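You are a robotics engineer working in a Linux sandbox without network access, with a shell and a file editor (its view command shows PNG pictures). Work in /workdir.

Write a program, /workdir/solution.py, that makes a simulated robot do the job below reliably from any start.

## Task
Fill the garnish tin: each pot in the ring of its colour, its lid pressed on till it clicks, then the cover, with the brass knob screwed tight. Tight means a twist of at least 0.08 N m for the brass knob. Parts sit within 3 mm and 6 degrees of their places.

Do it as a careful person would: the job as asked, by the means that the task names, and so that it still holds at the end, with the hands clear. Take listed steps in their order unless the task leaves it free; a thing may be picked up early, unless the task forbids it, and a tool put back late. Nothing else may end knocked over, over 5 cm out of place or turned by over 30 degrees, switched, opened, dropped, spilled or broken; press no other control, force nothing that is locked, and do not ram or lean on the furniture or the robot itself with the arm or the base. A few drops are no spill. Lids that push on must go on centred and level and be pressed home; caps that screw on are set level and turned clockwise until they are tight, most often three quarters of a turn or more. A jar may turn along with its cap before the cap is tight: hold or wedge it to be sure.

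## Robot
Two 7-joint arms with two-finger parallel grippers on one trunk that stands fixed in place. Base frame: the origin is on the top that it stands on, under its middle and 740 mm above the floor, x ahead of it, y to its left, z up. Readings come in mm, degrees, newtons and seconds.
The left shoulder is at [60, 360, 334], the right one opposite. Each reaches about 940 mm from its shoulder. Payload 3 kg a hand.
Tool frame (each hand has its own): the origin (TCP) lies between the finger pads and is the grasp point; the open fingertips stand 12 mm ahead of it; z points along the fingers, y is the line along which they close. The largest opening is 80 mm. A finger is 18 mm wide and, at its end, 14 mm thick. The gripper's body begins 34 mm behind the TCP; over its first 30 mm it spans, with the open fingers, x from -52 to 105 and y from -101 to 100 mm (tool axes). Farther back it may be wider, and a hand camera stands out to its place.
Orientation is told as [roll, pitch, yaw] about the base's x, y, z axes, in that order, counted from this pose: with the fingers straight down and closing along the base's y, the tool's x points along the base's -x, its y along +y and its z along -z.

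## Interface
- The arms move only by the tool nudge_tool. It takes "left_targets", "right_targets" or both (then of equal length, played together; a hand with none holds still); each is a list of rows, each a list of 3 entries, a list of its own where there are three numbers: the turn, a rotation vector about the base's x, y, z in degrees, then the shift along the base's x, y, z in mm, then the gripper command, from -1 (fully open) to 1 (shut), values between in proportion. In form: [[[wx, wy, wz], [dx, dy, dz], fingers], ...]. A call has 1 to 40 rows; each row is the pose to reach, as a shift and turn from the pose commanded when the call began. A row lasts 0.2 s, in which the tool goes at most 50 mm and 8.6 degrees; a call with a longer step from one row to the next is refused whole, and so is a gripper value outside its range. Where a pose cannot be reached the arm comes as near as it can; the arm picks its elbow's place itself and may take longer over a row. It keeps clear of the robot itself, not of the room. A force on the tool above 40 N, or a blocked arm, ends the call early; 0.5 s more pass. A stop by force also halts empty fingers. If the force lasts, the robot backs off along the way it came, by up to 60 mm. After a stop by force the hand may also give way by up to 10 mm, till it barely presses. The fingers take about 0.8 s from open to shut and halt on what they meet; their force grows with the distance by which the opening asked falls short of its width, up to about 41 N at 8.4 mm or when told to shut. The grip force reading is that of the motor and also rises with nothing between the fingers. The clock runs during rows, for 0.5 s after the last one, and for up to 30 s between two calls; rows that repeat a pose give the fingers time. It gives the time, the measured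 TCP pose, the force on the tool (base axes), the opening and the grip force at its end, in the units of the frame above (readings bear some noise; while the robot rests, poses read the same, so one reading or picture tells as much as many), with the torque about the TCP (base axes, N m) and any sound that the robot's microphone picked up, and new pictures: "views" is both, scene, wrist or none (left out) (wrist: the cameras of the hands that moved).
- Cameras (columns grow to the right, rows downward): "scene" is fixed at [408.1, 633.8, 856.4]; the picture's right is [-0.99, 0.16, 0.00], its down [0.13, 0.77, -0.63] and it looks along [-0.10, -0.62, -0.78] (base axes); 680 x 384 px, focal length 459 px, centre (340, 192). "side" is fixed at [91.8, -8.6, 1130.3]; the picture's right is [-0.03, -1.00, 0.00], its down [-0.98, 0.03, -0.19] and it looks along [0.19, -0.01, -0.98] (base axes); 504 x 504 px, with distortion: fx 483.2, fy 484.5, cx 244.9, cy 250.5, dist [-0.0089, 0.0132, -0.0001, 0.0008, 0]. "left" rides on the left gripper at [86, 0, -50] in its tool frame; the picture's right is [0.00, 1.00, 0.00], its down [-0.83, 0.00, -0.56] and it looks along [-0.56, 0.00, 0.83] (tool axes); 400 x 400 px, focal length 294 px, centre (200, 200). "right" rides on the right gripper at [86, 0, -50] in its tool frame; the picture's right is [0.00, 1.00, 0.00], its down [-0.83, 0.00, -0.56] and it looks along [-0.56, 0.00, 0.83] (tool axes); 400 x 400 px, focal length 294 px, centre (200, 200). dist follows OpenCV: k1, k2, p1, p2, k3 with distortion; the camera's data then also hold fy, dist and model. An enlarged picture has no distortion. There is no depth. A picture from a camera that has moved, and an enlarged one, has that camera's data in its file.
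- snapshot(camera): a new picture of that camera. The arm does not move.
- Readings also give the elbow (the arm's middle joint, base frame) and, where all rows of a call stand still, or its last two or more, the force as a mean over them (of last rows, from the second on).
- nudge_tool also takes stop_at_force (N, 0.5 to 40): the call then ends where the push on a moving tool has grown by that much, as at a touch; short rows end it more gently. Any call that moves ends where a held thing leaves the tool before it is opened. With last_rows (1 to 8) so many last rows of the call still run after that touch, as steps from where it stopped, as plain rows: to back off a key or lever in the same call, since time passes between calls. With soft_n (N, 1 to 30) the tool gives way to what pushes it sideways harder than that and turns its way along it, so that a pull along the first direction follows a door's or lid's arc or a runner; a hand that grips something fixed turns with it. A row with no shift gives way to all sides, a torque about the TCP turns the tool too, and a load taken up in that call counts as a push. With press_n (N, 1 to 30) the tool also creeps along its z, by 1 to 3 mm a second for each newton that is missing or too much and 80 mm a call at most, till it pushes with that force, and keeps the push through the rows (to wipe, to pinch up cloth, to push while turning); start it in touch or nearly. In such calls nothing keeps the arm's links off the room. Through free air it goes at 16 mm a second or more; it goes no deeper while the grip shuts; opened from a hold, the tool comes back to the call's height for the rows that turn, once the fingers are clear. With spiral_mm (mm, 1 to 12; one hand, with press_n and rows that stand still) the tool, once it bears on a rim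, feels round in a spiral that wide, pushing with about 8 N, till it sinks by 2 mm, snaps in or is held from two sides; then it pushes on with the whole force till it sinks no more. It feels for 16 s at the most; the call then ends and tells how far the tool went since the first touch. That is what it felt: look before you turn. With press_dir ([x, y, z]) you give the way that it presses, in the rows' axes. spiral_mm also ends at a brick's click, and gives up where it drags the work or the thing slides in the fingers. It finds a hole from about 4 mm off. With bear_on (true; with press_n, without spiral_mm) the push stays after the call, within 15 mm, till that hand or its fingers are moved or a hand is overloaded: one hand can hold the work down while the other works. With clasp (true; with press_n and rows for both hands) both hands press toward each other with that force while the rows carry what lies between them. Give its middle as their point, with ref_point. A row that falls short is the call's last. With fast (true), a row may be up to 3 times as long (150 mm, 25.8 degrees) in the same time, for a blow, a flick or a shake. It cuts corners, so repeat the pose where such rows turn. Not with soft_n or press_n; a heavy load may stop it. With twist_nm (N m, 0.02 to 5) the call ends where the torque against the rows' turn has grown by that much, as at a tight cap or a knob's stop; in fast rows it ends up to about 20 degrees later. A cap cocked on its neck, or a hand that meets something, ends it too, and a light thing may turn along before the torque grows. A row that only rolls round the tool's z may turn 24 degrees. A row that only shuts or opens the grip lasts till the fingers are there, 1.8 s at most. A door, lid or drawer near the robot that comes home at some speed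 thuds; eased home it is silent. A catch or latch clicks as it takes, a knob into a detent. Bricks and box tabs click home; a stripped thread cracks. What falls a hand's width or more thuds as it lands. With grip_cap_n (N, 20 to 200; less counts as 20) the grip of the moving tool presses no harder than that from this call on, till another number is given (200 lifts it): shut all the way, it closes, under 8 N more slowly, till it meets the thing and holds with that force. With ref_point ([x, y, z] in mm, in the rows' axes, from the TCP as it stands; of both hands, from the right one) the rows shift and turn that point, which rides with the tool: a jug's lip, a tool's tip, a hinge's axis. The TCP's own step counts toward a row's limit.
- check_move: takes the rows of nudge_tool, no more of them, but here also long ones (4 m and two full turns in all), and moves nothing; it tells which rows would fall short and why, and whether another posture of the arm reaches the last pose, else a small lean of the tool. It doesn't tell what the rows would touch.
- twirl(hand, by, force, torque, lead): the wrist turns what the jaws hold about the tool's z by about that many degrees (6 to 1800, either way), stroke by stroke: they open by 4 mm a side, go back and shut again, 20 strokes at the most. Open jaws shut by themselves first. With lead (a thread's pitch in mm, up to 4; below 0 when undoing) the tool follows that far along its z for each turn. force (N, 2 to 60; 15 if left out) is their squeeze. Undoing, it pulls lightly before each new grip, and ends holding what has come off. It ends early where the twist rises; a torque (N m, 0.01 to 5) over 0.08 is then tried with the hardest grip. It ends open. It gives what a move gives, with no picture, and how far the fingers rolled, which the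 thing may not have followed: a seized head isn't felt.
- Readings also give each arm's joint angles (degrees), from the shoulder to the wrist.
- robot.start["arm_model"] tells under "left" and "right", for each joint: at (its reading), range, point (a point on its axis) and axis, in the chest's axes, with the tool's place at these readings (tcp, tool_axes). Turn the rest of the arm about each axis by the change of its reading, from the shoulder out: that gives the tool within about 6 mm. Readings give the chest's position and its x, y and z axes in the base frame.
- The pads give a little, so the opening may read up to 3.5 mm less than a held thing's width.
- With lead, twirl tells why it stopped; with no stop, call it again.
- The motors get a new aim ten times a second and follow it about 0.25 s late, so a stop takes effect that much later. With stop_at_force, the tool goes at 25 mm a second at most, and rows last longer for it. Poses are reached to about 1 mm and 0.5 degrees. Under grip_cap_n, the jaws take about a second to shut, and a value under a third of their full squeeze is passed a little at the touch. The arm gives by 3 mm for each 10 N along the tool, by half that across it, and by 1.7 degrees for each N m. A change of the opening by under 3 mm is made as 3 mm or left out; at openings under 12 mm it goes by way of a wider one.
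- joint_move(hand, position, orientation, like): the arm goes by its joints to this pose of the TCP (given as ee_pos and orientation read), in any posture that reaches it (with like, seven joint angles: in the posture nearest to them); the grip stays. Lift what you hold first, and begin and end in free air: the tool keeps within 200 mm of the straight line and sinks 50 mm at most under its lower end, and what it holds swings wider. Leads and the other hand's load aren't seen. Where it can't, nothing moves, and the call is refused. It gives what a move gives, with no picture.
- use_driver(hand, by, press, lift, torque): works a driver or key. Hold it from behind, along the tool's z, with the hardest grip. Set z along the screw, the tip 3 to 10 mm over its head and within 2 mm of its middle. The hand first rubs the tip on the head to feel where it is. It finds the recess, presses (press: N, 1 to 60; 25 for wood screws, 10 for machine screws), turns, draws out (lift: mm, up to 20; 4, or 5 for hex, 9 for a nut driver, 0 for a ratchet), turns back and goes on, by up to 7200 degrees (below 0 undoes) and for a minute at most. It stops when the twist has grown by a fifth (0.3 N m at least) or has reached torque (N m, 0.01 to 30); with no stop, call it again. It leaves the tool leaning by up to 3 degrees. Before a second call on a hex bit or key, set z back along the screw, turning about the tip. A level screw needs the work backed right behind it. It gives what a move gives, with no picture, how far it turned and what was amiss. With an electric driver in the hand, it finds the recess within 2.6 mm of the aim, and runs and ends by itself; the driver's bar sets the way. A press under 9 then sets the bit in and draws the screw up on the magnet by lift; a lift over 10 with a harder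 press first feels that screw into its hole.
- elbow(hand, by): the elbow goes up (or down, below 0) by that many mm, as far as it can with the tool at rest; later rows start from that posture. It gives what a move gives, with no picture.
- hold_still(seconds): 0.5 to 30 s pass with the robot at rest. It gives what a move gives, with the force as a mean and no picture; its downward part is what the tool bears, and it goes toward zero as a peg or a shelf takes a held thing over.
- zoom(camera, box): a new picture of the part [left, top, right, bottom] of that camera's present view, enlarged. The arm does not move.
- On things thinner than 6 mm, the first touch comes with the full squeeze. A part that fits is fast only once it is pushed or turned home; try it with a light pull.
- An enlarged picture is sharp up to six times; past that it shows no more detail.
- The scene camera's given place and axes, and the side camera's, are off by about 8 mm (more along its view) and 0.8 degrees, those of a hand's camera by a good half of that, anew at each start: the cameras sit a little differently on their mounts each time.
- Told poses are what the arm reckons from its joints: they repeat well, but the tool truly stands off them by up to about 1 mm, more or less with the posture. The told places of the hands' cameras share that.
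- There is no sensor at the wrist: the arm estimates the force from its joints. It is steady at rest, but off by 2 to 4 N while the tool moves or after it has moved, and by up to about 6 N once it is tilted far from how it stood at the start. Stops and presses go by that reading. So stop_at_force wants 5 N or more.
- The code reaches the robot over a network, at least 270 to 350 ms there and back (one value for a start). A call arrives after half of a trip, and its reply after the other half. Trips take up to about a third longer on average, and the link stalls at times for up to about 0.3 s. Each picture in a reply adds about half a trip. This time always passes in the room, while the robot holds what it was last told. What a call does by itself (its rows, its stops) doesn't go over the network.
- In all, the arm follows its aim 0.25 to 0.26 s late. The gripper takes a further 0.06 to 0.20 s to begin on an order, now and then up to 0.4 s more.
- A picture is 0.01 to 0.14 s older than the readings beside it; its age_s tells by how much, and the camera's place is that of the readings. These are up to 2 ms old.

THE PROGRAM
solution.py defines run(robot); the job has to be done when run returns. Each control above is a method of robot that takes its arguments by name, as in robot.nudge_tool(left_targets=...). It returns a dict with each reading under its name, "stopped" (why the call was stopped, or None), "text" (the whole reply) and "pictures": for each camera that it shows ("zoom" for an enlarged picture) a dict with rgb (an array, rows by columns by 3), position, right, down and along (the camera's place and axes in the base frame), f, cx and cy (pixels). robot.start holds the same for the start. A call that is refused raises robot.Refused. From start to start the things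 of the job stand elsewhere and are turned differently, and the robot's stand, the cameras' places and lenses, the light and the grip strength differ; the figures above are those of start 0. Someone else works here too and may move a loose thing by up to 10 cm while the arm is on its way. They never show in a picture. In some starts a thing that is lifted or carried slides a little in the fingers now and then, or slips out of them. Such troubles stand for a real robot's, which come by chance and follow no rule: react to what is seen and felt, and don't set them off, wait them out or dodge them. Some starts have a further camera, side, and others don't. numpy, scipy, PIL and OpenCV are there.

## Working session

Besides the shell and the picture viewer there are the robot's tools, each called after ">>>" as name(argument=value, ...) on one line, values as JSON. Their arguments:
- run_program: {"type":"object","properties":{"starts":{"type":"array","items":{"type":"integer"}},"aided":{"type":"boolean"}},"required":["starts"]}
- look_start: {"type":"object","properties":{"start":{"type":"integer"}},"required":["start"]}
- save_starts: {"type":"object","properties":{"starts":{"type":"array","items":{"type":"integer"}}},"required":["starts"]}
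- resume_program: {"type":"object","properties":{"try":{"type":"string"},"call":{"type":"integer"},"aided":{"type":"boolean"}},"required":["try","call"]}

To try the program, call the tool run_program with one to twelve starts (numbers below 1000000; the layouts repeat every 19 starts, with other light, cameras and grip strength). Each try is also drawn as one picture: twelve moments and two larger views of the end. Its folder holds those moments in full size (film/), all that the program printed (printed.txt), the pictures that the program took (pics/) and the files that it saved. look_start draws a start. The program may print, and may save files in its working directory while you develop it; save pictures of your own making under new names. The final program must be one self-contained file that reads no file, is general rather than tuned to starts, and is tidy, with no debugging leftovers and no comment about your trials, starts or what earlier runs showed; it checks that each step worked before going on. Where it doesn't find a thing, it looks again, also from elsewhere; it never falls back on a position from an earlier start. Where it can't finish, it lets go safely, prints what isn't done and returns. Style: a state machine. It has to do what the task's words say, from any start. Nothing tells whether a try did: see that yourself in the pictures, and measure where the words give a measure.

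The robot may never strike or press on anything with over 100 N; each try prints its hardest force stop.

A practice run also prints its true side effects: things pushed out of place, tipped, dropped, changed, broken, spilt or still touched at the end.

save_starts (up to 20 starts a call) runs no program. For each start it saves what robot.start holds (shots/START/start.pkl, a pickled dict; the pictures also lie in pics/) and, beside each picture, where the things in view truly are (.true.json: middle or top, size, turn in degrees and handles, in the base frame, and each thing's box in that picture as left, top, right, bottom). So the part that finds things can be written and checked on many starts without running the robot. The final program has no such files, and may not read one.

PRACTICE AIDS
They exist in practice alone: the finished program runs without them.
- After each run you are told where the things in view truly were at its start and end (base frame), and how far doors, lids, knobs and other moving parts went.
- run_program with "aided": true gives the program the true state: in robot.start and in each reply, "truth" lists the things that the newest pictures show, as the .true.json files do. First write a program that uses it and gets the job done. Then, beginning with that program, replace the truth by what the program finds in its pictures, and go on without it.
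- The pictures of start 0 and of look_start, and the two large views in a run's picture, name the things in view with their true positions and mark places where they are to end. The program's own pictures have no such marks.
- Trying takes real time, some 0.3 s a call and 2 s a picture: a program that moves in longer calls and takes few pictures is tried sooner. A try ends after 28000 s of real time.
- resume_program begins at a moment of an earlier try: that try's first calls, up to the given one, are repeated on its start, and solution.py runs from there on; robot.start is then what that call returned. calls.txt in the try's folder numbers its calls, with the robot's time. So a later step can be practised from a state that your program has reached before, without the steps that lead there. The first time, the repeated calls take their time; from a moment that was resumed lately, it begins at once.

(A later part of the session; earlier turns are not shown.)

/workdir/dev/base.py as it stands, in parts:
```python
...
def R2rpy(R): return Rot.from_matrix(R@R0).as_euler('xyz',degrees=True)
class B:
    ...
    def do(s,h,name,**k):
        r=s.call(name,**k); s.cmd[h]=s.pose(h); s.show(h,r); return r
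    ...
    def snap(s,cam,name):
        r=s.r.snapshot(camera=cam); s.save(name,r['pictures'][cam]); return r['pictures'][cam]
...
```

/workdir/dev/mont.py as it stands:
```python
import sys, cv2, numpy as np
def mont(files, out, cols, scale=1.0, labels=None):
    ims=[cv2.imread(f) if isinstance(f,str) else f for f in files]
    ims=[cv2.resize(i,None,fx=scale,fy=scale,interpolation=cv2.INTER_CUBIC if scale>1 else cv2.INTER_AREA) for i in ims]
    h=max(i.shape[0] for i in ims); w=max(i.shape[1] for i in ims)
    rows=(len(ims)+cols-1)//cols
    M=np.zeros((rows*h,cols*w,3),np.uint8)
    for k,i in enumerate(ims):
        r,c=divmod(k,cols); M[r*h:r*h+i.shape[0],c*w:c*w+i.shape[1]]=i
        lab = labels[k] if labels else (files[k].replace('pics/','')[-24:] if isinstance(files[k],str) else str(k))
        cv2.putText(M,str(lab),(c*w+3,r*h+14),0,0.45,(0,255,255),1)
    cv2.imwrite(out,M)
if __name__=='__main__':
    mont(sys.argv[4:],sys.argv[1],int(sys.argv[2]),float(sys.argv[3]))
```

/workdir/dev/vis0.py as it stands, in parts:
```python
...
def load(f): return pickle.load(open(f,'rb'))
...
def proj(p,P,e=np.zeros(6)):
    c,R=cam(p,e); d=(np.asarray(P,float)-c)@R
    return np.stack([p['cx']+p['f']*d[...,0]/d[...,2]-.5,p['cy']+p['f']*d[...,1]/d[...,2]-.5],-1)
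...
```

```bash
mkdir -p /workdir/src; cd /workdir/src; cat > 00_head.py <<'E'
"""Fill the garnish tin: seven pots in their rings, their lids, the cover and the brass knob.

The hand cameras survey the table and are calibrated on the tin. A state machine then takes
one part at a time: plan, look closely, grasp, carry, look again, fit, check.
Lengths are in mm and angles in degrees. A pose is [x, y, z, yaw, tilt]: yaw is the way the
hand camera faces, tilt leans the fingers about their closing line (positive: camera up).
"""
import itertools
from dataclasses import dataclass, field

import cv2
import numpy as np
from scipy import ndimage
from scipy.optimize import least_squares, linear_sum_assignment
from scipy.spatial.transform import Rotation

HANDS = ("right", "left")
OTHER = {"right": "left", "left": "right"}
FULL_OPEN = 80.0

COLOURS = ("red", "green", "white", "purple", "yellow", "blue", "pink")
RING_CIRCLE = 66.0


@dataclass(frozen=True)
class Shape:
    """A round part: its size, where it is gripped and how the jaws read on it."""
    radius: float
    height: float
    grip_z: float
    grip_width: float = 0.0
    opening: float = FULL_OPEN
    squeeze: float = 200.0


SHAPES = {
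    "tin": Shape(100.0, 60.0, 0.0),
    "pot": Shape(24.0, 36.5, 30.0, 47.0, 68.0, 25.0),
    "lid": Shape(27.0, 20.0, 22.8, 12.5, 32.0),
    "cover": Shape(104.0, 36.0, 27.3, 21.0, 44.0),
    "knob": Shape(15.0, 26.5, 19.5, 28.5, 50.0),
}
LID_DISC_Z = 9.5


@dataclass(eq=False)
class Thing:
    """A part on the table, or in the tin once `fitted`."""
    kind: str
    xy: np.ndarray
    score: float = 0.0
    colour: str = ""
    fitted: bool = False
    tint: np.ndarray = None
    tries: int = 0

    @property
    def shape(self):
        return SHAPES[self.kind]


class Trouble(Exception):
    """A step did not work as it should."""


# ---------------------------------------------------------------------------- geometry

DOWN = np.diag([-1.0, 1.0, -1.0])


def rot_z(degrees):
    c, s = np.cos(np.radians(degrees)), np.sin(np.radians(degrees))
    o = np.zeros_like(c)
    return np.stack([c, -s, o, s, c, o, o, o, o + 1], -1).reshape(np.shape(c) + (3, 3))


def rot_y(degrees):
    c, s = np.cos(np.radians(degrees)), np.sin(np.radians(degrees))
    o = np.zeros_like(c)
    return np.stack([c, o, s, o, o + 1, o, -s, o, c], -1).reshape(np.shape(c) + (3, 3))


def wrap(degrees):
    return (degrees + 180.0) % 360.0 - 180.0


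def heading(degrees):
    return np.stack([np.cos(np.radians(degrees)), np.sin(np.radians(degrees))], -1)


def bearing(vector):
    return np.degrees(np.arctan2(vector[..., 1], vector[..., 0]))


def norm(vector):
    return np.linalg.norm(vector, axis=-1)


def make_pose(xy, z, yaw, tilt=0.0):
    return np.array([xy[0], xy[1], z, yaw, tilt], float)


def axes_of(pose):
    return rot_z(pose[..., 3]) @ rot_y(pose[..., 4]) @ DOWN


def shifted(pose, dx=0.0, dy=0.0, dz=0.0, turn=0.0):
    return pose + np.array([dx, dy, dz, turn, 0.0])


def backed_off(pose, distance):
    """The pose drawn back along the fingers."""
    return shifted(pose, *(-distance * axes_of(pose)[:, 2]))


def subdivide(corners, step=40.0, turn=8.0):
    """Poses along a polyline, without its first corner."""
    poses = []
    for a, b in zip(corners[:-1], corners[1:]):
        count = int(np.ceil(max(norm(b[:3] - a[:3]) / step, norm(b[3:] - a[3:]) / turn, 1e-6)))
        poses.extend(np.linspace(a, b, count + 1)[1:])
    return np.array(poses)

E
cat > 10_arm.py <<'E'

# ---------------------------------------------------------------------------- arm model

SHOULDER = {"right": np.array([60.0, -360.0, 334.0]), "left": np.array([60.0, 360.0, 334.0])}
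SIDE = {"right": 1.0, "left": -1.0}
JOINT_SIGN = {hand: np.where(np.arange(7) % 2, 1.0, side) for hand, side in SIDE.items()}
UPPER_ARM = np.array([82.5, 0.0, 316.0])
FOREARM = np.array([-82.5, 0.0, 384.0])
WRIST = np.array([-88.0, 0.0, 207.0])
JOINT_MIN = np.array([-164.0, -99.0, -164.0, 6.0, -164.0, -33.0, -209.0])
JOINT_MAX = np.array([164.0, 99.0, 164.0, 174.0, 164.0, 179.0, 119.0])
PARKED = np.array([-75.0, -25.0, 0.0, 140.0, 0.0, 65.0, -45.0])

# Balls that cover an arm: joint frame, centre in that frame, radius.
LINKS = np.array([
    (0, 0, 0, -180, 57), (0, 0, 0, -125, 57), (0, 0, -25, -65, 57), (0, 0, -72, 0, 57),
    (0, 0, -25, 0, 57), (1, 0, 25, 0, 57), (1, 0, 72, 0, 57), (1, 0, 25, 65, 57),
    (1, 0, 0, 125, 57), (1, 0, 0, 175, 57), (2, -82, 0, -95, 57), (2, -50, 25, -40, 55),
    (2, 0, 55, 0, 55), (3, 0, -55, 0, 55), (3, -50, -25, 45, 55), (3, -82, 0, 105, 57),
    (4, 0, 0, -225, 57), (4, 0, 40, -180, 48), (4, 0, 80, -135, 32), (4, 0, 88, -95, 32),
    (4, 0, 90, -55, 36), (4, 0, 75, 0, 55), (5, 0, 0, 0, 52), (5, -45, 0, 0, 48),
    (5, -88, 0, -35, 48), (5, -88, 0, 15, 47), (6, 0, 0, -135, 46), (6, 0, 60, -122, 30),
    (6, 0, -60, -122, 30), (6, -35, 0, -52, 22), (6, 50, 0, -75, 14), (6, 86, 0, -55, 24)]
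    + [(6, 0, y, -85, 32) for y in (-75, -25, 25, 75)]
    + [(6, 0, y, -56, 24) for y in (-82, -55, -27, 0, 27, 55, 82)], float)
SHOULDER_BALLS, FOREARM_BALLS, HAND_BALLS = slice(0, 7), slice(16, None), slice(26, None)
MOVING_BALLS, ELBOW_BALLS = slice(7, None), slice(13, 20)
# Balls that cover the stand and the arms' feet, with the gap that the robot keeps from them.
STAND = np.array(
    [(0, 0, 20, 62), (0, 0, 70, 50), (45, 0, 108, 38), (0, 0, 108, 40), (-50, 0, 108, 40),
     (-90, 0, 112, 45)] + [(-8 - 0.235 * (z - 135), 0, z, 40) for z in range(150, 950, 40)]
    + [(x, y + dy, z, r) for y in (-360, 360) for x, dy, z, r in (
        (60, 0, 30, 109), (60, 0, 105, 96), (-20, -40, 30, 94), (-20, 40, 30, 94), (0, 0, 80, 94))],
    float)
ARM_GAP = 25.0


def joint_frames(hand, q):
    """Axes and origins of the seven joint frames; the last one is the tool's."""
    angles = q * JOINT_SIGN[hand]
    axes = list(itertools.accumulate(
        ((rot_y if i % 2 else rot_z)(angles[..., i]) for i in range(7)), np.matmul))
    shoulder = SHOULDER[hand] + np.zeros_like(q[..., :3])
    elbow = shoulder + axes[2] @ UPPER_ARM
    wrist = elbow + axes[3] @ FOREARM
    origins = [shoulder, shoulder, elbow, elbow, wrist, wrist, wrist + axes[5] @ WRIST]
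    return np.stack(axes, -3), np.stack(origins, -2)


def finger_balls(opening):
    return np.array([(6, x, side * (opening / 2 + y), z, r) for side in (-1, 1) for x, y, z, r in (
        (-3, 7, 5, 7), (3, 7, 5, 7), (0, 10, -9, 11), (0, 13, -25, 13))], float)


def arm_balls(hand, q, extra=None):
    """Centres and radii of the balls that cover the arm in the postures q."""
    balls = LINKS if extra is None else np.vstack([LINKS, extra])
    axes, origins = joint_frames(hand, q)
    frame = balls[:, 0].astype(int)
    offsets = np.einsum("...ij,...j->...i", axes[..., frame, :, :], balls[:, 1:4])
    return origins[..., frame, :] + offsets, balls[:, 4]


def ball_gap(centres, radii, others, other_radii):
    square = ((centres ** 2).sum(-1)[..., None] + (others ** 2).sum(-1)[..., None, :]
              - 2 * centres @ np.swapaxes(others, -1, -2))
    return (np.sqrt(np.maximum(square, 0)) - radii[:, None] - other_radii).min((-1, -2))


def joint_slack(q):
    return np.minimum(q - JOINT_MIN, JOINT_MAX - q).min(-1)


def postures(hand, pose):
    """Elbow-up joint angles that reach the pose, for a sweep of the last joint."""
    sign = JOINT_SIGN[hand]
    a7 = np.arange(JOINT_MIN[6] + 8, JOINT_MAX[6] - 8, 3.0) * sign[6]
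    frame6 = axes_of(pose) @ rot_z(-a7)
    span = pose[:3] - frame6 @ WRIST - SHOULDER[hand]
    upper, fore = norm(UPPER_ARM), norm(FOREARM)
    with np.errstate(invalid="ignore"):
        bend = np.arccos(((span ** 2).sum(1) - upper ** 2 - fore ** 2) / (2 * upper * fore))
        a4 = np.degrees(bend) + bearing(UPPER_ARM[::-2]) - bearing(FOREARM[::-2])
        span4 = rot_y(-a4) @ UPPER_ARM + FOREARM
        span6 = np.einsum("nji,nj->ni", frame6, span)
        half = np.degrees(np.arccos(span4[:, 2] / norm(span6[:, ::2])))
    found = []
    for branch in (1, -1):
        a6 = branch * half - bearing(span6[:, ::-2])
        a5 = bearing(span4) - bearing(np.einsum("nij,nj->ni", rot_y(a6), span6))
        frame3 = frame6 @ rot_y(-a6) @ rot_z(-a5) @ rot_y(-a4)
        lean = np.where(frame3[:, 2, 0] < 0, 1.0, -1.0)
        a1 = bearing(lean[:, None] * frame3[:, :2, 2])
        a2 = lean * np.degrees(np.arccos(np.clip(frame3[:, 2, 2], -1, 1)))
        a3 = bearing(lean[:, None] * frame3[:, 2, :2] * [-1, 1])
        found.append(np.c_[wrap(np.stack([a1, a2, a3, a4, a5, a6], 1)), a7] * sign)
    q = np.concatenate(found)
    return q[(joint_slack(q) > 3) & (abs(q[:, 2]) < 75) & (abs(q[:, 4]) < 135)]


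def awkwardness(q):
    """Small for a posture with an upright elbow, a straight wrist and room in every joint."""
    slack = np.minimum(q - JOINT_MIN, JOINT_MAX - q)
    cramp = np.maximum(1 - slack / [30, 20, 30, 14, 30, 20, 40], 0)
    return (q[..., 2] / 70) ** 2 + (q[..., 4] / 70) ** 2 + 4 * (cramp ** 2).sum(-1)


def follow(hand, q, path):
    """The joint angles along a path when the arm moves as little as it can, or None."""
    trace = []
    for pose in path:
        target = axes_of(pose)
        for _ in range(3):
            axes, origins = joint_frames(hand, q)
            spin = axes[np.arange(7), :, 2 - np.arange(7) % 2] * JOINT_SIGN[hand][:, None]
            jacobian = np.radians(np.c_[np.cross(spin, origins[6] - origins), 300 * spin].T)
            twist = Rotation.from_matrix(target @ axes[6].T).as_rotvec()
            error = np.r_[pose[:3] - origins[6], 300 * twist]
            ease = np.clip(np.minimum(q - JOINT_MIN, JOINT_MAX - q) / 12, 0.1, 1)
            weighted = jacobian * ease
            q = q + weighted.T @ np.linalg.solve(weighted @ jacobian.T + 1e-3 * np.eye(6), error)
        if norm(error) > 1 or joint_slack(q) < 2:
            return None
        trace.append(q)
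    return np.array(trace)

E
cat > 20_room.py <<'E'

# ---------------------------------------------------------------------------- obstacles

CELL = 10.0
GRID_ORIGIN = np.array([-150.0, -900.0, 0.0])
GRID_SIZE = (110, 181, 50)


class Room:
    """What the arms have to keep clear of: the robot, the parts and whatever else stands about."""

    def __init__(self):
        self.things = []
        self.set_heights(np.zeros(GRID_SIZE[:2]))

    def set_heights(self, heights):
        free = np.arange(GRID_SIZE[2]) * CELL >= heights[..., None]
        self.distance = (np.full(GRID_SIZE, 500.0) if free.all()
                         else ndimage.distance_transform_edt(free) * CELL - CELL / 2)

    def furniture_gap(self, points):
        index = np.moveaxis((points - GRID_ORIGIN) / CELL, -1, 0)
        return ndimage.map_coordinates(self.distance, index, order=1, mode="nearest")

    def parts_gap(self, points, ignore):
        gap = np.full(points.shape[:-1], 500.0)
        for thing in self.things:
            if not thing.fitted and thing not in ignore:
                out = norm(points[..., :2] - thing.xy) - thing.shape.radius
                up = points[..., 2] - thing.shape.height
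                outside = np.hypot(np.maximum(out, 0), np.maximum(up, 0))
                gap = np.minimum(gap, outside + np.minimum(np.maximum(out, up), 0))
        return gap

    def gaps(self, hand, q, idle, extra=None, ignore=()):
        """For each posture: the spare gap to the robot itself, and the gap to all else."""
        centres, radii = arm_balls(hand, q, extra)
        others, other_radii = arm_balls(OTHER[hand], idle, finger_balls(FULL_OPEN))

        def part(balls):
            return centres[:, balls], radii[balls]

        to_arms = np.minimum.reduce([
            ball_gap(*part(MOVING_BALLS), others, other_radii),
            ball_gap(*part(FOREARM_BALLS), *part(SHOULDER_BALLS)),
            ball_gap(*part(HAND_BALLS), *part(ELBOW_BALLS))])
        to_stand = ball_gap(*part(slice(MOVING_BALLS.start, len(LINKS))), STAND[:, :3], STAND[:, 3])
        to_extra = (500.0 if extra is None else
                    ball_gap(*part(slice(len(LINKS), None)), STAND[:, :3], STAND[:, 3]) + 10)
        centres, radii = part(MOVING_BALLS)
        to_room = np.minimum(self.furniture_gap(centres), self.parts_gap(centres, ignore)) - radii
        to_table = (centres[..., 2] - radii)[:, :len(LINKS) - MOVING_BALLS.start]
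        to_robot = np.minimum(np.minimum(to_arms - ARM_GAP, to_stand), to_extra)
        return to_robot, np.minimum(to_room.min(1), to_table.min(1))

E
cd ..; cat > dev/t6.py <<'E'
import json,glob,time
for f in ('00_head','10_arm','20_room'): exec(open(f'src/{f}.py').read())
def truth(s):
    T={}
    for f in glob.glob(f'shots/{s}/pics/*.true.json'):
        for t in json.load(open(f))['things']: T[(t['name'],tuple(t['centre']))]=t
    out=[]
    for (n,c),t in T.items():
        k='tin' if n=='garnish tin' else 'cover' if 'cover' in n else 'lid' if 'lid' in n else 'pot'
        out.append(Thing(k,np.array(c[:2]),colour=n))
    return out
if __name__=='__main__':
  np.set_printoptions(suppress=True,linewidth=200)
  for s in range(19):
    room=Room(); room.things=truth(s)
    for th in room.things:
        if th.kind=='tin' or min(norm(th.xy-SHOULDER[h][:2]) for h in HANDS)>300 and norm(th.xy)>200: continue
        t0=time.time(); res={}
        for tilts in ((0,),(12,-12),(24,-24),(34,-34),(44,)):
          for h in HANDS:
            best=None
            for tilt in tilts:
              for yaw in range(0,360,15):
                p=make_pose(th.xy,th.shape.grip_z,yaw,tilt); q=postures(h,p)
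                if not len(q): continue
                a,b=room.gaps(h,q,PARKED,finger_balls(th.shape.opening),[th])
                c=awkwardness(q)+np.maximum(1-a/20,0)**2+np.maximum(1-b/20,0)**2; c[(a<0)|(b<4)]=99
                i=c.argmin()
                if c[i]<99 and (best is None or c[i]<best[0]): best=(c[i],yaw,tilt,a[i],b[i],q[i])
            if best: res[(abs(tilts[0]),h[0])]=best
        print(s,th.kind,th.xy.astype(int),' '.join(f'{k[0]}{k[1]}:{v[0]:.1f}' for k,v in res.items()), '' if any(k[0]==0 and v[0]<1.5 for k,v in res.items()) else '<<<')
E
python3 dev/t6.py > /tmp/o.txt; grep -c . /tmp/o.txt; grep '<<<' /tmp/o.txt
```

```text
155
0 pot [ 200 -331] 12r:4.9 12l:0.7 24r:5.8 24l:0.2 34l:1.7 44r:2.6 44l:1.2 <<<
0 pot [  71 -230] 24r:6.3 24l:0.8 <<<
0 lid [222 328] 0l:6.0 12r:0.4 12l:3.5 24r:0.4 24l:5.5 34r:0.4 34l:2.9 44r:0.3 44l:0.5 <<<
0 lid [ 245 -426] 0r:4.0 12r:3.0 12l:0.2 24r:3.0 24l:0.5 34r:1.1 34l:0.5 44r:0.1 44l:0.7 <<<
1 pot [ 191 -280] 12r:4.1 12l:0.1 24r:5.7 24l:0.2 34r:4.7 34l:1.1 44r:1.4 44l:0.6 <<<
1 lid [154 239] 12r:0.3 12l:4.1 24r:0.3 24l:5.7 34r:0.8 34l:4.2 44r:0.5 44l:1.2 <<<
1 lid [224 452] 0l:4.4 12l:3.2 24l:3.3 34l:1.2 44r:1.3 44l:0.1 <<<
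2 pot [ 109 -476]  <<<
2 pot [ 304 -441] 0r:2.4 12r:2.1 12l:0.2 24r:0.3 24l:0.0 34r:0.3 34l:0.0 44r:0.6 44l:0.1 <<<
2 lid [ 219 -433] 0r:5.1 12r:3.4 12l:0.8 24r:4.9 24l:0.5 34r:2.4 34l:0.7 <<<
2 lid [ 256 -559] 0r:1.6 12r:0.9 24r:0.0 34r:0.2 44r:0.2 <<<
3 lid [189 279] 12r:0.3 12l:4.1 24r:0.2 24l:5.5 34r:1.3 34l:4.6 44r:1.0 44l:2.0 <<<
3 lid [187 426] 12l:5.0 24l:5.6 <<<
4 lid [ 40 185] 0r:1.8 0l:5.3 12r:1.7 12l:3.4 24r:1.4 24l:4.3 34r:1.4 34l:2.1 44r:1.2 44l:0.8 <<<
4 lid [ 150 -254] 24r:5.7 24l:0.6 44r:3.5 <<<
5 pot [ 224 -455] 0r:4.4 12r:3.4 24r:3.6 24l:2.7 34r:1.3 44r:0.1 <<<
5 lid [ 215 -288] 0r:5.4 12r:3.4 12l:0.0 24r:5.5 24l:0.2 34r:2.6 34l:0.4 44r:0.8 44l:0.5 <<<
6 pot [ 243 -332] 0r:4.6 12r:3.4 12l:0.0 24r:4.0 24l:0.0 34r:1.6 34l:0.1 44r:0.1 44l:0.2 <<<
6 lid [221 318] 0l:5.9 12r:0.1 12l:3.5 24r:0.2 24l:4.9 34r:0.3 34l:2.8 44r:0.2 44l:0.5 <<<
7 pot [ 217 -336] 12r:3.9 12l:0.1 24r:5.8 24l:0.1 34r:4.0 34l:0.8 44r:1.1 44l:0.5 <<<
7 lid [177 295]  <<<
7 lid [   1 -215] 44r:2.6 44l:5.4 <<<
8 lid [254 397] 0l:4.0 12l:3.0 24r:1.1 24l:2.8 34r:2.4 34l:1.0 44l:1.5 <<<
9 pot [ 209 -337] 12r:4.3 12l:0.2 24r:6.0 24l:0.1 34r:4.9 34l:1.2 44r:1.4 44l:0.5 <<<
10 pot [ 226 -351] 0r:5.9 12r:3.7 12l:0.0 24r:5.6 24l:0.0 34r:3.0 34l:0.3 44r:0.5 44l:0.2 <<<
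10 pot [ 115 -231] 12r:5.3 12l:0.9 24r:6.8 24l:0.3 <<<
11 lid [183 249] 0l:6.0 12r:0.0 12l:3.5 24r:0.2 24l:5.0 34r:1.0 34l:3.1 44r:1.1 44l:1.1 <<<
12 lid [234 330] 0l:5.0 12r:0.1 12l:3.4 24r:0.2 24l:4.6 34r:0.3 34l:2.0 44r:0.5 44l:0.4 <<<
12 lid [192 473] 0l:5.2 12l:3.4 24l:4.2 34l:2.2 44l:0.3 <<<
12 lid [120  -1] 12r:0.8 12l:0.6 24r:0.8 24l:0.7 34r:4.0 34l:0.7 44r:3.9 44l:0.6 <<<
12 lid [101 217] 12r:0.4 12l:4.4 24r:0.3 24l:5.6 34r:1.1 34l:4.8 44r:0.8 44l:1.7 <<<
13 lid [212 331] 12r:0.2 12l:4.0 24r:0.3 24l:5.7 34r:1.3 34l:4.4 <<<
13 lid [ 72 210] 12r:0.4 12l:4.3 24r:0.5 24l:5.6 34r:1.4 34l:4.5 44r:0.9 44l:1.5 <<<
14 pot [ 95 -28]  <<<
14 lid [56 96] 0r:1.9 0l:2.2 12r:1.5 12l:3.3 24r:0.1 24l:2.8 34r:0.2 34l:3.3 44r:0.2 44l:1.8 <<<
14 lid [147 261] 24r:0.9 24l:6.1 <<<
15 pot [ 233 -318] 0r:5.0 12r:3.5 12l:0.0 24r:4.8 24l:0.0 34r:2.0 34l:0.1 44r:0.2 44l:0.1 <<<
15 lid [219 385] 0l:6.6 12l:3.7 24r:3.4 24l:5.6 34l:3.6 <<<
15 lid [ 50 213] 12r:1.0 12l:4.8 24r:1.0 24l:5.8 34r:1.4 44r:1.1 44l:1.9 <<<
16 pot [ 221 -310] 0r:5.6 12r:3.7 12l:0.0 24r:5.6 24l:0.0 34r:2.8 34l:0.1 44r:0.6 44l:0.1 <<<
16 lid [215 297] 0l:5.8 12r:0.0 12l:3.5 24r:0.2 24l:5.4 34r:0.3 34l:2.7 44r:0.2 44l:0.5 <<<
16 lid [ 73 225] 24r:0.7 24l:5.7 <<<
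17 pot [ 166 -249] 12r:4.1 12l:0.1 24r:5.8 24l:0.2 34r:4.5 34l:0.4 44r:1.2 44l:0.3 <<<
17 pot [ 183 -394] 24r:6.2 24l:1.0 <<<
17 lid [221 282] 0l:4.8 12r:0.0 12l:3.3 24r:0.3 24l:4.3 34r:0.1 34l:1.8 44r:0.2 44l:0.2 <<<
18 lid [101 223] 12r:0.9 12l:5.0 24r:0.4 24l:5.8 44r:1.0 44l:2.4 <<<
```

```bash
cd /workdir; cat src/00_head.py src/10_arm.py dev/base.py | sed 's/^from dataclasses/import pickle,math\nfrom dataclasses/' > solution.py; cat >> solution.py <<'E'
def run(robot):
    b=B(robot)
    def jm(h,q):
        A,P=joint_frames(h,np.array(q,float))
        try: r=b.do(h,'joint_move',hand=h,position=P[6].tolist(),orientation=R2rpy(A[6]).tolist(),like=list(map(float,q)))
        except robot.Refused as e: print('refused',e)
    jm('left',PARKED)
    k=0
    for xy,z,yaw,tilt in [((40,-150),220,90,10),((170,-40),220,170,10),((20,-130),100,90,-20),((230,0),100,180,-25),((330,-330),120,180,-15),((60,-640),120,90,-15)]:
        p=make_pose(xy,z,yaw,tilt); q=postures('right',p)
        if not len(q): print('none',xy); continue
        jm('right',q[awkwardness(q).argmin()]); b.snap('right','p%d'%k); k+=1
E
```

```text
(no output)
```

>>> run_program(starts=[0])

```text
start 0: the program ran to its end; ended at 18 s after 9 calls; force stops 0; side effects: none; picture: runs/009_start0/film.png
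truly, at the start (base frame, mm): garnish tin middle [370.0, -24.0, 30.0], turned -84.0 degrees; candied fruit pot middle [200.0, -331.0, 18.0], turned 74.0 degrees; pistachio pot middle [180.0, -202.0, 18.0], turned -16.0 degrees; coconut pot middle [593.0, -320.0, 18.0], turned 115.0 degrees; raisin pot middle [426.0, -200.0, 18.0], turned -10.0 degrees; cashew pot middle [399.0, -459.0, 18.0], turned 53.0 degrees; almond pot middle [291.0, -342.0, 18.0], turned 64.0 degrees; rose petal pot middle [71.0, -230.0, 18.0], turned -11.0 degrees; tin cover middle [416.0, 239.0, 18.0], turned -91.0 degrees; pot lid middle [222.0, 328.0, 10.0], turned -170.0 degrees; pot lid middle [256.0, 141.0, 10.0], turned -117.0 degrees; pot lid middle [97.0, 184.0, 10.0], turned 48.0 degrees; pot lid middle [197.0, 36.0, 10.0], turned -116.0 degrees; pot lid middle [149.0, -71.0, 10.0], turned -149.0 degrees; pot lid middle [327.0, -190.0, 10.0], turned 84.0 degrees; pot lid middle [245.0, -426.0, 10.0], turned -108.0 degrees
truly, at the end (base frame, mm): garnish tin middle [370.0, -24.0, 30.0], turned -84.0 degrees; candied fruit pot middle [200.0, -331.0, 18.0], turned 74.0 degrees; pistachio pot middle [180.0, -202.0, 18.0], turned -16.0 degrees; coconut pot middle [593.0, -320.0, 18.0], turned 115.0 degrees; raisin pot middle [426.0, -200.0, 18.0], turned -10.0 degrees; cashew pot middle [399.0, -459.0, 18.0], turned 53.0 degrees; almond pot middle [291.0, -342.0, 18.0], turned 64.0 degrees; rose petal pot middle [71.0, -230.0, 18.0], turned -11.0 degrees; tin cover middle [416.0, 239.0, 18.0], turned -91.0 degrees; pot lid middle [222.0, 328.0, 10.0], turned -170.0 degrees; pot lid middle [256.0, 141.0, 10.0], turned -117.0 degrees; pot lid middle [97.0, 184.0, 10.0], turned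 48.0 degrees; pot lid middle [197.0, 36.0, 10.0], turned -116.0 degrees; pot lid middle [149.0, -71.0, 10.0], turned -149.0 degrees; pot lid middle [327.0, -190.0, 10.0], turned 84.0 degrees; pot lid middle [245.0, -426.0, 10.0], turned -108.0 degrees
left t 3.7 [166.4, 758.2, 360.2] [0.0, 0.2, 29.8] F [1.0, 1.4, 0.0] M [0.03, 0.06, 0.02] op 80.1 0.0 q [-72.3, -24.9, -2.4, 140.0, -1.2, 65.1, -44.2] None []
none (40, -150)
right t 6.9 [169.6, -40.0, 220.4] [-0.2, 10.3, 170.1] F [-0.2, -0.5, 1.0] M [0.17, -0.01, 0.0] op 80.1 0.0 q [80.4, -27.7, -6.7, 164.8, -19.6, 43.2, -81.3] None []
none (20, -130)
right t 10.0 [229.7, 0.3, 100.1] [0.0, -25.1, 180.0] F [1.6, -0.1, 2.3] M [0.2, -0.09, -0.08] op 80.1 0.0 q [48.3, 9.1, 10.3, 146.4, 29.9, 42.3, -146.7] None []
right t 13.1 [330.4, -329.1, 119.6] [0.0, -15.3, -179.9] F [1.0, 0.3, 1.2] M [0.17, -0.03, -0.05] op 80.1 0.0 q [22.5, -13.4, -18.7, 168.9, -4.8, 39.2, -171.1] None []
right t 17.1 [60.1, -639.5, 120.2] [-0.1, -15.0, 90.1] F [-0.4, -0.1, 0.0] M [0.22, 0.08, -0.09] op 80.1 0.1 q [-65.9, -12.9, -26.8, 167.6, -9.7, 39.5, -173.2] None []
```

```bash
cd /workdir; cat > dev/t7.py <<'E'
import sys,pickle; sys.path.insert(0,'dev')
from vis0 import *
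from mont import mont
e=np.load('dev/e_right0.npy')[:6]
out=[]
def box(im,p,x0,x1,y0,y1,z0,z1,col):
    P=np.array([[x,y,z] for x in(x0,x1) for y in(y0,y1) for z in(z0,z1)],float); u=(proj(p,P,e)+.5)*2
    for i in range(8):
        for k in(1,2,4):
            if not i&k: cv2.line(im,tuple(u[i].astype(int)),tuple(u[i|k].astype(int)),col,1)
def circ(im,p,x,y,z,r,col):
    a=np.linspace(0,6.3,50); u=(proj(p,np.c_[x+r*np.cos(a),y+r*np.sin(a),z+0*a],e)+.5)*2
    cv2.polylines(im,[u.astype(np.int32)],0,col,1)
for k in range(4):
    p=load(f'runs/009_start0/p{k}.pkl'); im=cv2.resize((255*(p['rgb'][...,::-1]/255)**.5).astype(np.uint8),None,fx=2,fy=2)
    if k<2:
        box(im,p,-100,60,-25,25,95,120,(0,255,255)); circ(im,p,0,0,0,45,(0,0,255)); circ(im,p,0,0,45,45,(0,0,255))
    else:
        circ(im,p,60,-360,0,75,(0,0,255)); circ(im,p,60,-360,140,57,(0,0,255)); box(im,p,-94,60,-455,-265,0,1,(0,255,255))
    out.append(im)
mont(out,'view/a.png',4,.6)
E
python3 dev/t7.py
```

```text
(no output)
```

View /workdir/view/a.png

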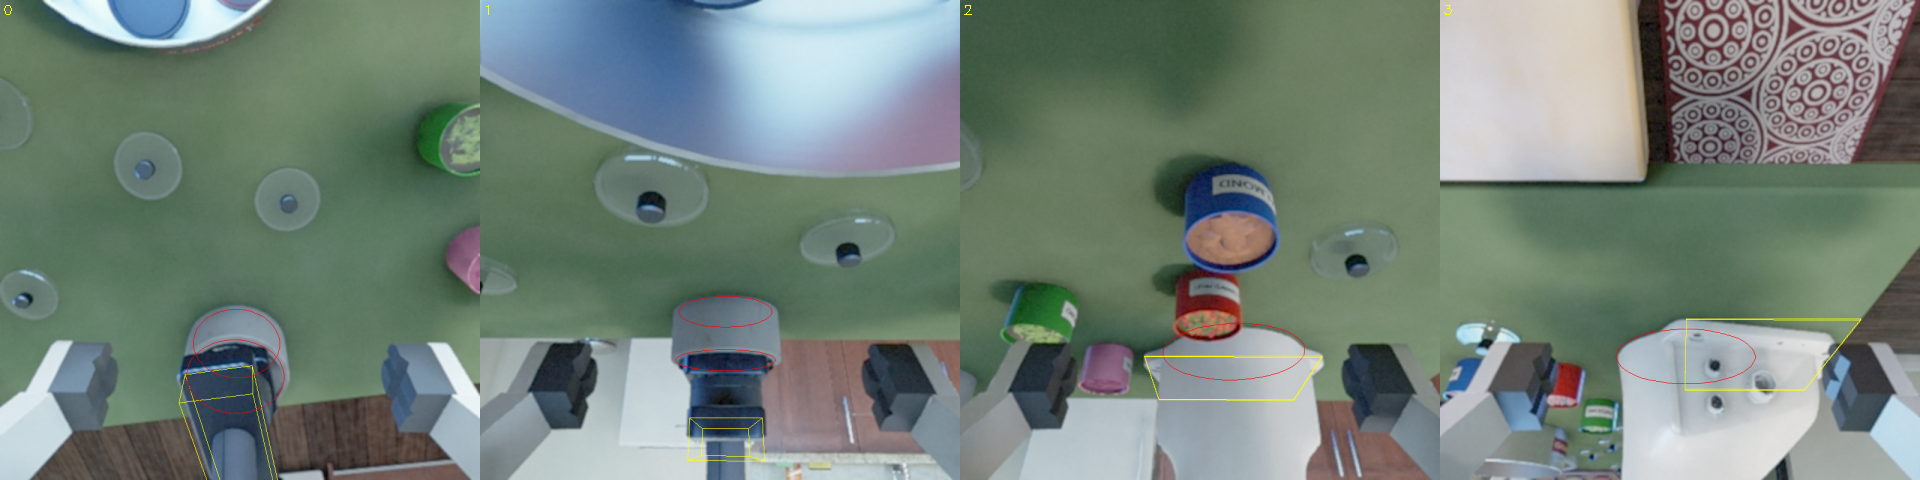

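View /workdir/runs/009_start0/film.png

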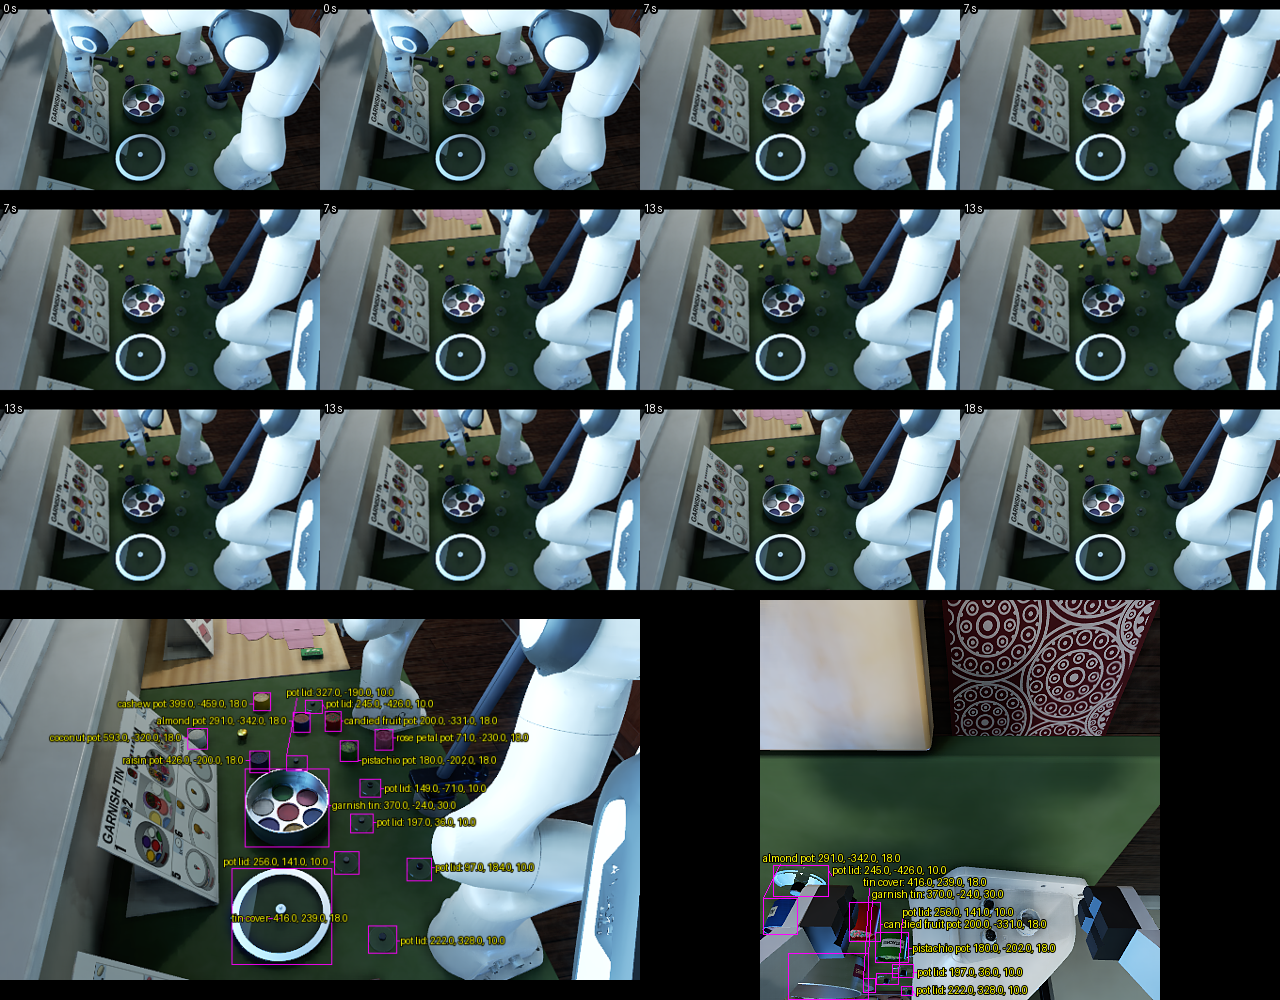

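```bash
cd /workdir/src; python3 - <<'E'
s=open('10_arm.py').read()
s=s.replace('''    [(0, 0, 20, 62), (0, 0, 70, 50), (45, 0, 108, 38), (0, 0, 108, 40), (-50, 0, 108, 40),
     (-90, 0, 112, 45)] + [(-8 - 0.235 * (z - 135), 0, z, 40) for z in range(150, 950, 40)]''','''    [(0, 0, 20, 66), (0, 0, 70, 50), (38, 0, 100, 40), (0, 0, 105, 42), (-50, 0, 105, 42),
     (-90, 0, 110, 46)] + [(-8 - 0.235 * (z - 135), 0, z, 40) for z in range(150, 950, 40)]''')
open('10_arm.py','w').write(s)
s=open('00_head.py').read()
s=s.replace('Shape(104.0, 36.0, 27.3','Shape(104.0, 18.0, 27.3')
open('00_head.py','w').write(s)
s=open('20_room.py').read()
s=s.replace('''        self.set_heights(np.zeros(GRID_SIZE[:2]))
''','''        self.bare = np.zeros(GRID_SIZE[:2], bool)
        unseen = (GRID_XY[..., 0] > 430) | (abs(GRID_XY[..., 1]) > 560)
        self.set_heights(np.where(unseen, 310.0, 120.0))
''').replace('''GRID_SIZE = (110, 181, 50)
''','''GRID_SIZE = (110, 181, 50)
GRID_XY = GRID_ORIGIN[:2] + CELL * np.moveaxis(np.indices(GRID_SIZE[:2]), 0, -1)
''').replace('''        self.distance = (np.full(GRID_SIZE, 500.0) if free.all()
                         else ndimage.distance_transform_edt(free) * CELL - CELL / 2)
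''','''        free[-1, :, 0] = False
        self.distance = ndimage.distance_transform_edt(free) * CELL - CELL / 2
''')
open('20_room.py','w').write(s)
E
cat > 50_drive.py <<'E'

# ---------------------------------------------------------------------------- moving the arms

class Arms:
    """The robot's controls, in poses and postures, with its latest readings."""

    def __init__(self, robot, room):
        self.robot, self.room = robot, room
        self.reading = robot.start
        self.asked = {hand: FULL_OPEN for hand in HANDS}
        self.mount = {hand: np.zeros(6) for hand in HANDS}
        self.random = np.random.default_rng(0)

    def call(self, control, **arguments):
        try:
            reply = getattr(self.robot, control)(**arguments)
        except self.robot.Refused as refusal:
            raise Trouble(f"{control} was refused: {refusal}") from refusal
        if "left_ee_pos" in reply:
            self.reading = reply
        return reply

    def read(self, hand, name):
        return np.array(self.reading[f"{hand}_{name}"], float)

    def joints(self, hand):
        return self.read(hand, "joint angles")

    def axes(self, hand):
        turn = Rotation.from_euler("xyz", self.read(hand, "orientation"), degrees=True)
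        return turn.as_matrix() @ DOWN

    def pose(self, hand, near_yaw=0.0):
        axes = self.axes(hand)
        yaw = near_yaw + wrap(bearing(axes[:2, 1]) - 90 - near_yaw)
        return np.r_[self.read(hand, "ee_pos"), yaw, bearing(np.array([-axes[2, 2], axes[2, 0]]))]

    def rows(self, hand, path):
        turns = Rotation.from_matrix(axes_of(path) @ self.axes(hand).T).as_rotvec(degrees=True)
        shifts = path[:, :3] - self.read(hand, "ee_pos")
        fingers = 1 - 2 * self.asked[hand] / FULL_OPEN
        return {f"{hand}_targets": [[w.tolist(), d.tolist(), fingers] for w, d in zip(turns, shifts)]}

    def can_follow(self, hand, corners):
        path = subdivide([self.pose(hand, corners[0][3]), *corners], 120.0, 30.0)
        return "fall short" not in self.call("check_move", **self.rows(hand, path))["text"]

    def nudge(self, hand, *corners, step=40.0, rest=0, **options):
        """Go through the poses in straight lines; gives the last reply."""
        path = subdivide([self.pose(hand, corners[0][3]), *corners], step, 7.5)
        path = np.vstack([path] + [path[-1]] * rest)
        for rows in np.array_split(path, int(np.ceil(len(path) / (20 if step > 10 else 40)))):
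            reply = self.call("nudge_tool", **self.rows(hand, rows), **options)
            if reply["stopped"] or norm(self.read(hand, "ee_pos") - rows[-1, :3]) > 5:
                break
        return reply

    def move(self, hand, *corners, **options):
        """Go through the poses in free air and make sure of arriving."""
        reply = self.nudge(hand, *corners, rest=1, **options)
        miss = self.pose(hand, corners[-1][3]) - corners[-1]
        if reply["stopped"] or norm(miss[:3]) > 2.5 or norm(miss[3:]) > 2.5:
            raise Trouble(f"the {hand} hand did not arrive ({reply['stopped'] or 'out of reach'})")
        return reply

    def set_fingers(self, hand, opening, **options):
        self.asked[hand] = opening
        self.nudge(hand, self.pose(hand), rest=3, **options)
        return float(self.read(hand, "opening"))

    def gaps(self, hand, q, extra=None, ignore=()):
        if extra is None:
            extra = finger_balls(self.asked[hand])
        return self.room.gaps(hand, np.atleast_2d(q), self.joints(OTHER[hand]), extra, ignore)

    def swing_is_clear(self, hand, a, b, least):
        q = np.linspace(a, b, 3 + int(abs(b - a).max() / 4))
        tool = joint_frames(hand, q)[1][:, 6]
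        stray = norm(tool - np.linspace(tool[0], tool[-1], len(q))).max()
        if stray > 160 or tool[:, 2].min() < tool[[0, -1], 2].min() - 30:
            return False
        from_ends = np.minimum(abs(q - a).max(1), abs(q - b).max(1))
        return all((gap > np.minimum(low + 0.5 * from_ends, wanted)).all()
                   for gap, low, wanted in zip(self.gaps(hand, q), least, (3.0, 25.0)))

    def ways(self, hand, start, goal):
        """Chains of postures from start to goal along which the arm touches nothing."""
        least = [gap.min() - 2 for gap in self.gaps(hand, np.array([start, goal]))]

        def clear(a, b):
            return self.swing_is_clear(hand, a, b, least)

        def stopovers(a, b, count):
            share = self.random.uniform(0.1, 0.9, (count, 1))
            lift = self.random.uniform(0, 1, (count, 1)) * [0, -40, 0, -10, 0, 35, 0]
            q = a + share * (b - a) + lift + self.random.normal(0, 12, (count, 7))
            q = q[joint_slack(q) > 6]
            return q[np.argsort(norm(q - a) + norm(q - b))]

        if clear(start, goal):
            yield [goal]
        for via in stopovers(start, goal, 60):
            if clear(start, via) and clear(via, goal):
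                yield [via, goal]
        firsts = [q for q in stopovers(start, (start + goal) / 2, 60) if clear(start, q)][:8]
        lasts = [q for q in stopovers((start + goal) / 2, goal, 60) if clear(q, goal)][:8]
        for first, last in itertools.product(firsts, lasts):
            if clear(first, last):
                yield [first, last, goal]

    def swing(self, hand, goal):
        """Go to a posture by the joints, round whatever is in the way."""
        for attempt in range(3):
            if abs(self.joints(hand) - goal).max() < 1:
                return
            way = next(itertools.islice(self.ways(hand, self.joints(hand), goal), attempt, None), None)
            try:
                for q in way or ():
                    axes, origins = joint_frames(hand, q)
                    angles = Rotation.from_matrix(axes[6] @ DOWN).as_euler("xyz", degrees=True)
                    reply = self.call("joint_move", hand=hand, position=origins[6].tolist(),
                                      orientation=angles.tolist(), like=q.tolist())
                    if reply["stopped"]:
                        raise Trouble(reply["stopped"])
            except Trouble:
                continue
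            if way:
                return
        raise Trouble(f"the {hand} arm found no way")

    def park(self, hand):
        if abs(self.joints(hand) - PARKED).max() > 12:
            self.swing(hand, PARKED)

    def best_posture(self, hand, pose):
        """The easiest posture in which the empty hand reaches the pose with room to spare."""
        q = postures(hand, pose)
        if len(q):
            to_robot, to_room = self.gaps(hand, q)
            q = q[(to_robot > 3) & (to_room > 15)]
        return q[awkwardness(q).argmin()] if len(q) else None

    def reach(self, hand, pose):
        """Bring the empty hand to the pose if that can be done."""
        q = self.best_posture(hand, pose)
        try:
            if q is not None:
                self.swing(hand, q)
        except Trouble:
            return False
        return q is not None

E
cd ..; cat > dev/collect1.py <<'E'
import pickle
SURVEY=[(560,-600,370,155,14),(590,-300,370,180,14),(520,-40,370,180,14),(260,-110,370,200,10),(380,-330,370,180,14),(430,-230,370,20,10),(400,-520,370,50,10),(340,-620,370,150,10),(130,-680,370,90,10)]
def run(robot):
    room=Room(); a=Arms(robot,room); log={'survey':[],'cal':[],'truth':{}}
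    def tr(r):
        for t in r.get('truth',[]): log['truth'][(t['name'],tuple(t['centre']))]=t
    tr(robot.start)
    for h in HANDS:
        p=a.pose(h); p[2]=390; a.move(h,p)
    def snap(h):
        r=a.call('snapshot',camera=h); tr(r); p=r['pictures'][h]; p['hand']=h; p['q']={k:a.joints(k) for k in HANDS}; return p
    for h in ('left','right'):
        a.park(OTHER[h])
        for s in SURVEY[::-1]:
            p=np.array(s,float)*[1,SIDE[h],1,SIDE[h],1]
            if not a.reach(h,p): print('miss',h,s); continue
            log['survey'].append(snap(h))
        T=np.array([k[1][:2] for k in log['truth'] if k[0]=='garnish tin'][-1])
        room.set_heights(np.where(GRID_XY[...,0]>T[0]+200,310.,62.))
        for yaw,z,back in [(170,150,20),(90,230,60),(60,150,20),(-20,150,20)]:
            yaw=yaw*SIDE[h]
            if not a.reach(h,make_pose(T-back*heading(yaw),z,yaw)): print('miss cal',h,yaw); continue
            log['cal'].append(snap(h))
        p=a.pose(h); p[2]=300; a.move(h,p)
    pickle.dump(log,open('log.pkl','wb'))
E
cat src/00_head.py src/10_arm.py src/20_room.py src/50_drive.py dev/collect1.py > solution.py
```

```text
(no output)
```

>>> run_program(starts=[13], aided=true)

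```text
start 13: the program ran to its end; ended at 107 s after 61 calls; force stops 0; side effects: none; picture: runs/010_start13/film.png
truly, at the start (base frame, mm): garnish tin middle [366.0, 55.0, 30.0], turned -90.0 degrees; candied fruit pot middle [587.0, -335.0, 18.0], turned -55.0 degrees; pistachio pot middle [199.0, -92.0, 18.0], turned -113.0 degrees; coconut pot middle [371.0, -94.0, 18.0], turned -69.0 degrees; raisin pot middle [636.0, -195.0, 18.0], turned -131.0 degrees; cashew pot middle [366.0, -176.0, 18.0], turned 163.0 degrees; almond pot middle [350.0, -356.0, 18.0], turned -30.0 degrees; rose petal pot middle [458.0, -121.0, 18.0], turned 109.0 degrees; tin cover middle [391.0, 359.0, 18.0], turned 3.0 degrees; pot lid middle [212.0, 331.0, 10.0], turned -170.0 degrees; pot lid middle [236.0, 224.0, 10.0], turned 90.0 degrees; pot lid middle [72.0, 210.0, 10.0], turned 135.0 degrees; pot lid middle [187.0, 92.0, 10.0], turned -41.0 degrees; pot lid middle [74.0, -77.0, 10.0], turned -107.0 degrees; pot lid middle [216.0, -186.0, 10.0], turned -75.0 degrees; pot lid middle [238.0, -308.0, 10.0], turned 122.0 degrees
truly, at the end (base frame, mm): garnish tin middle [366.0, 55.0, 30.0], turned -90.0 degrees; candied fruit pot middle [587.0, -335.0, 18.0], turned -55.0 degrees; pistachio pot middle [199.0, -92.0, 18.0], turned -113.0 degrees; coconut pot middle [371.0, -94.0, 18.0], turned -69.0 degrees; raisin pot middle [636.0, -195.0, 18.0], turned -131.0 degrees; cashew pot middle [366.0, -176.0, 18.0], turned 163.0 degrees; almond pot middle [350.0, -356.0, 18.0], turned -30.0 degrees; rose petal pot middle [458.0, -121.0, 18.0], turned 109.0 degrees; tin cover middle [391.0, 359.0, 18.0], turned 3.0 degrees; pot lid middle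 [212.0, 331.0, 10.0], turned -170.0 degrees; pot lid middle [236.0, 224.0, 10.0], turned 90.0 degrees; pot lid middle [72.0, 210.0, 10.0], turned 135.0 degrees; pot lid middle [187.0, 92.0, 10.0], turned -41.0 degrees; pot lid middle [216.0, -186.0, 10.0], turned -75.0 degrees; pot lid middle [238.0, -308.0, 10.0], turned 122.0 degrees; brass knob middle [542.0, -157.0, 13.0], turned -158.0 degrees
```

```bash
cd /workdir; cat runs/010_start13/printed.txt | head; python3 - <<'E'
import pickle,numpy as np,sys
sys.path.insert(0,'dev')
from mont import mont
L=pickle.load(open('runs/010_start13/log.pkl','rb'))
ims=[(255*(p['rgb'][...,::-1]/255)**.7).astype(np.uint8) for p in L['survey']+L['cal']]
mont(ims,'view/a.png',7,.7)
print([k for k in L['truth'] if 'knob' in k[0]])
E
```

```text
[]
```

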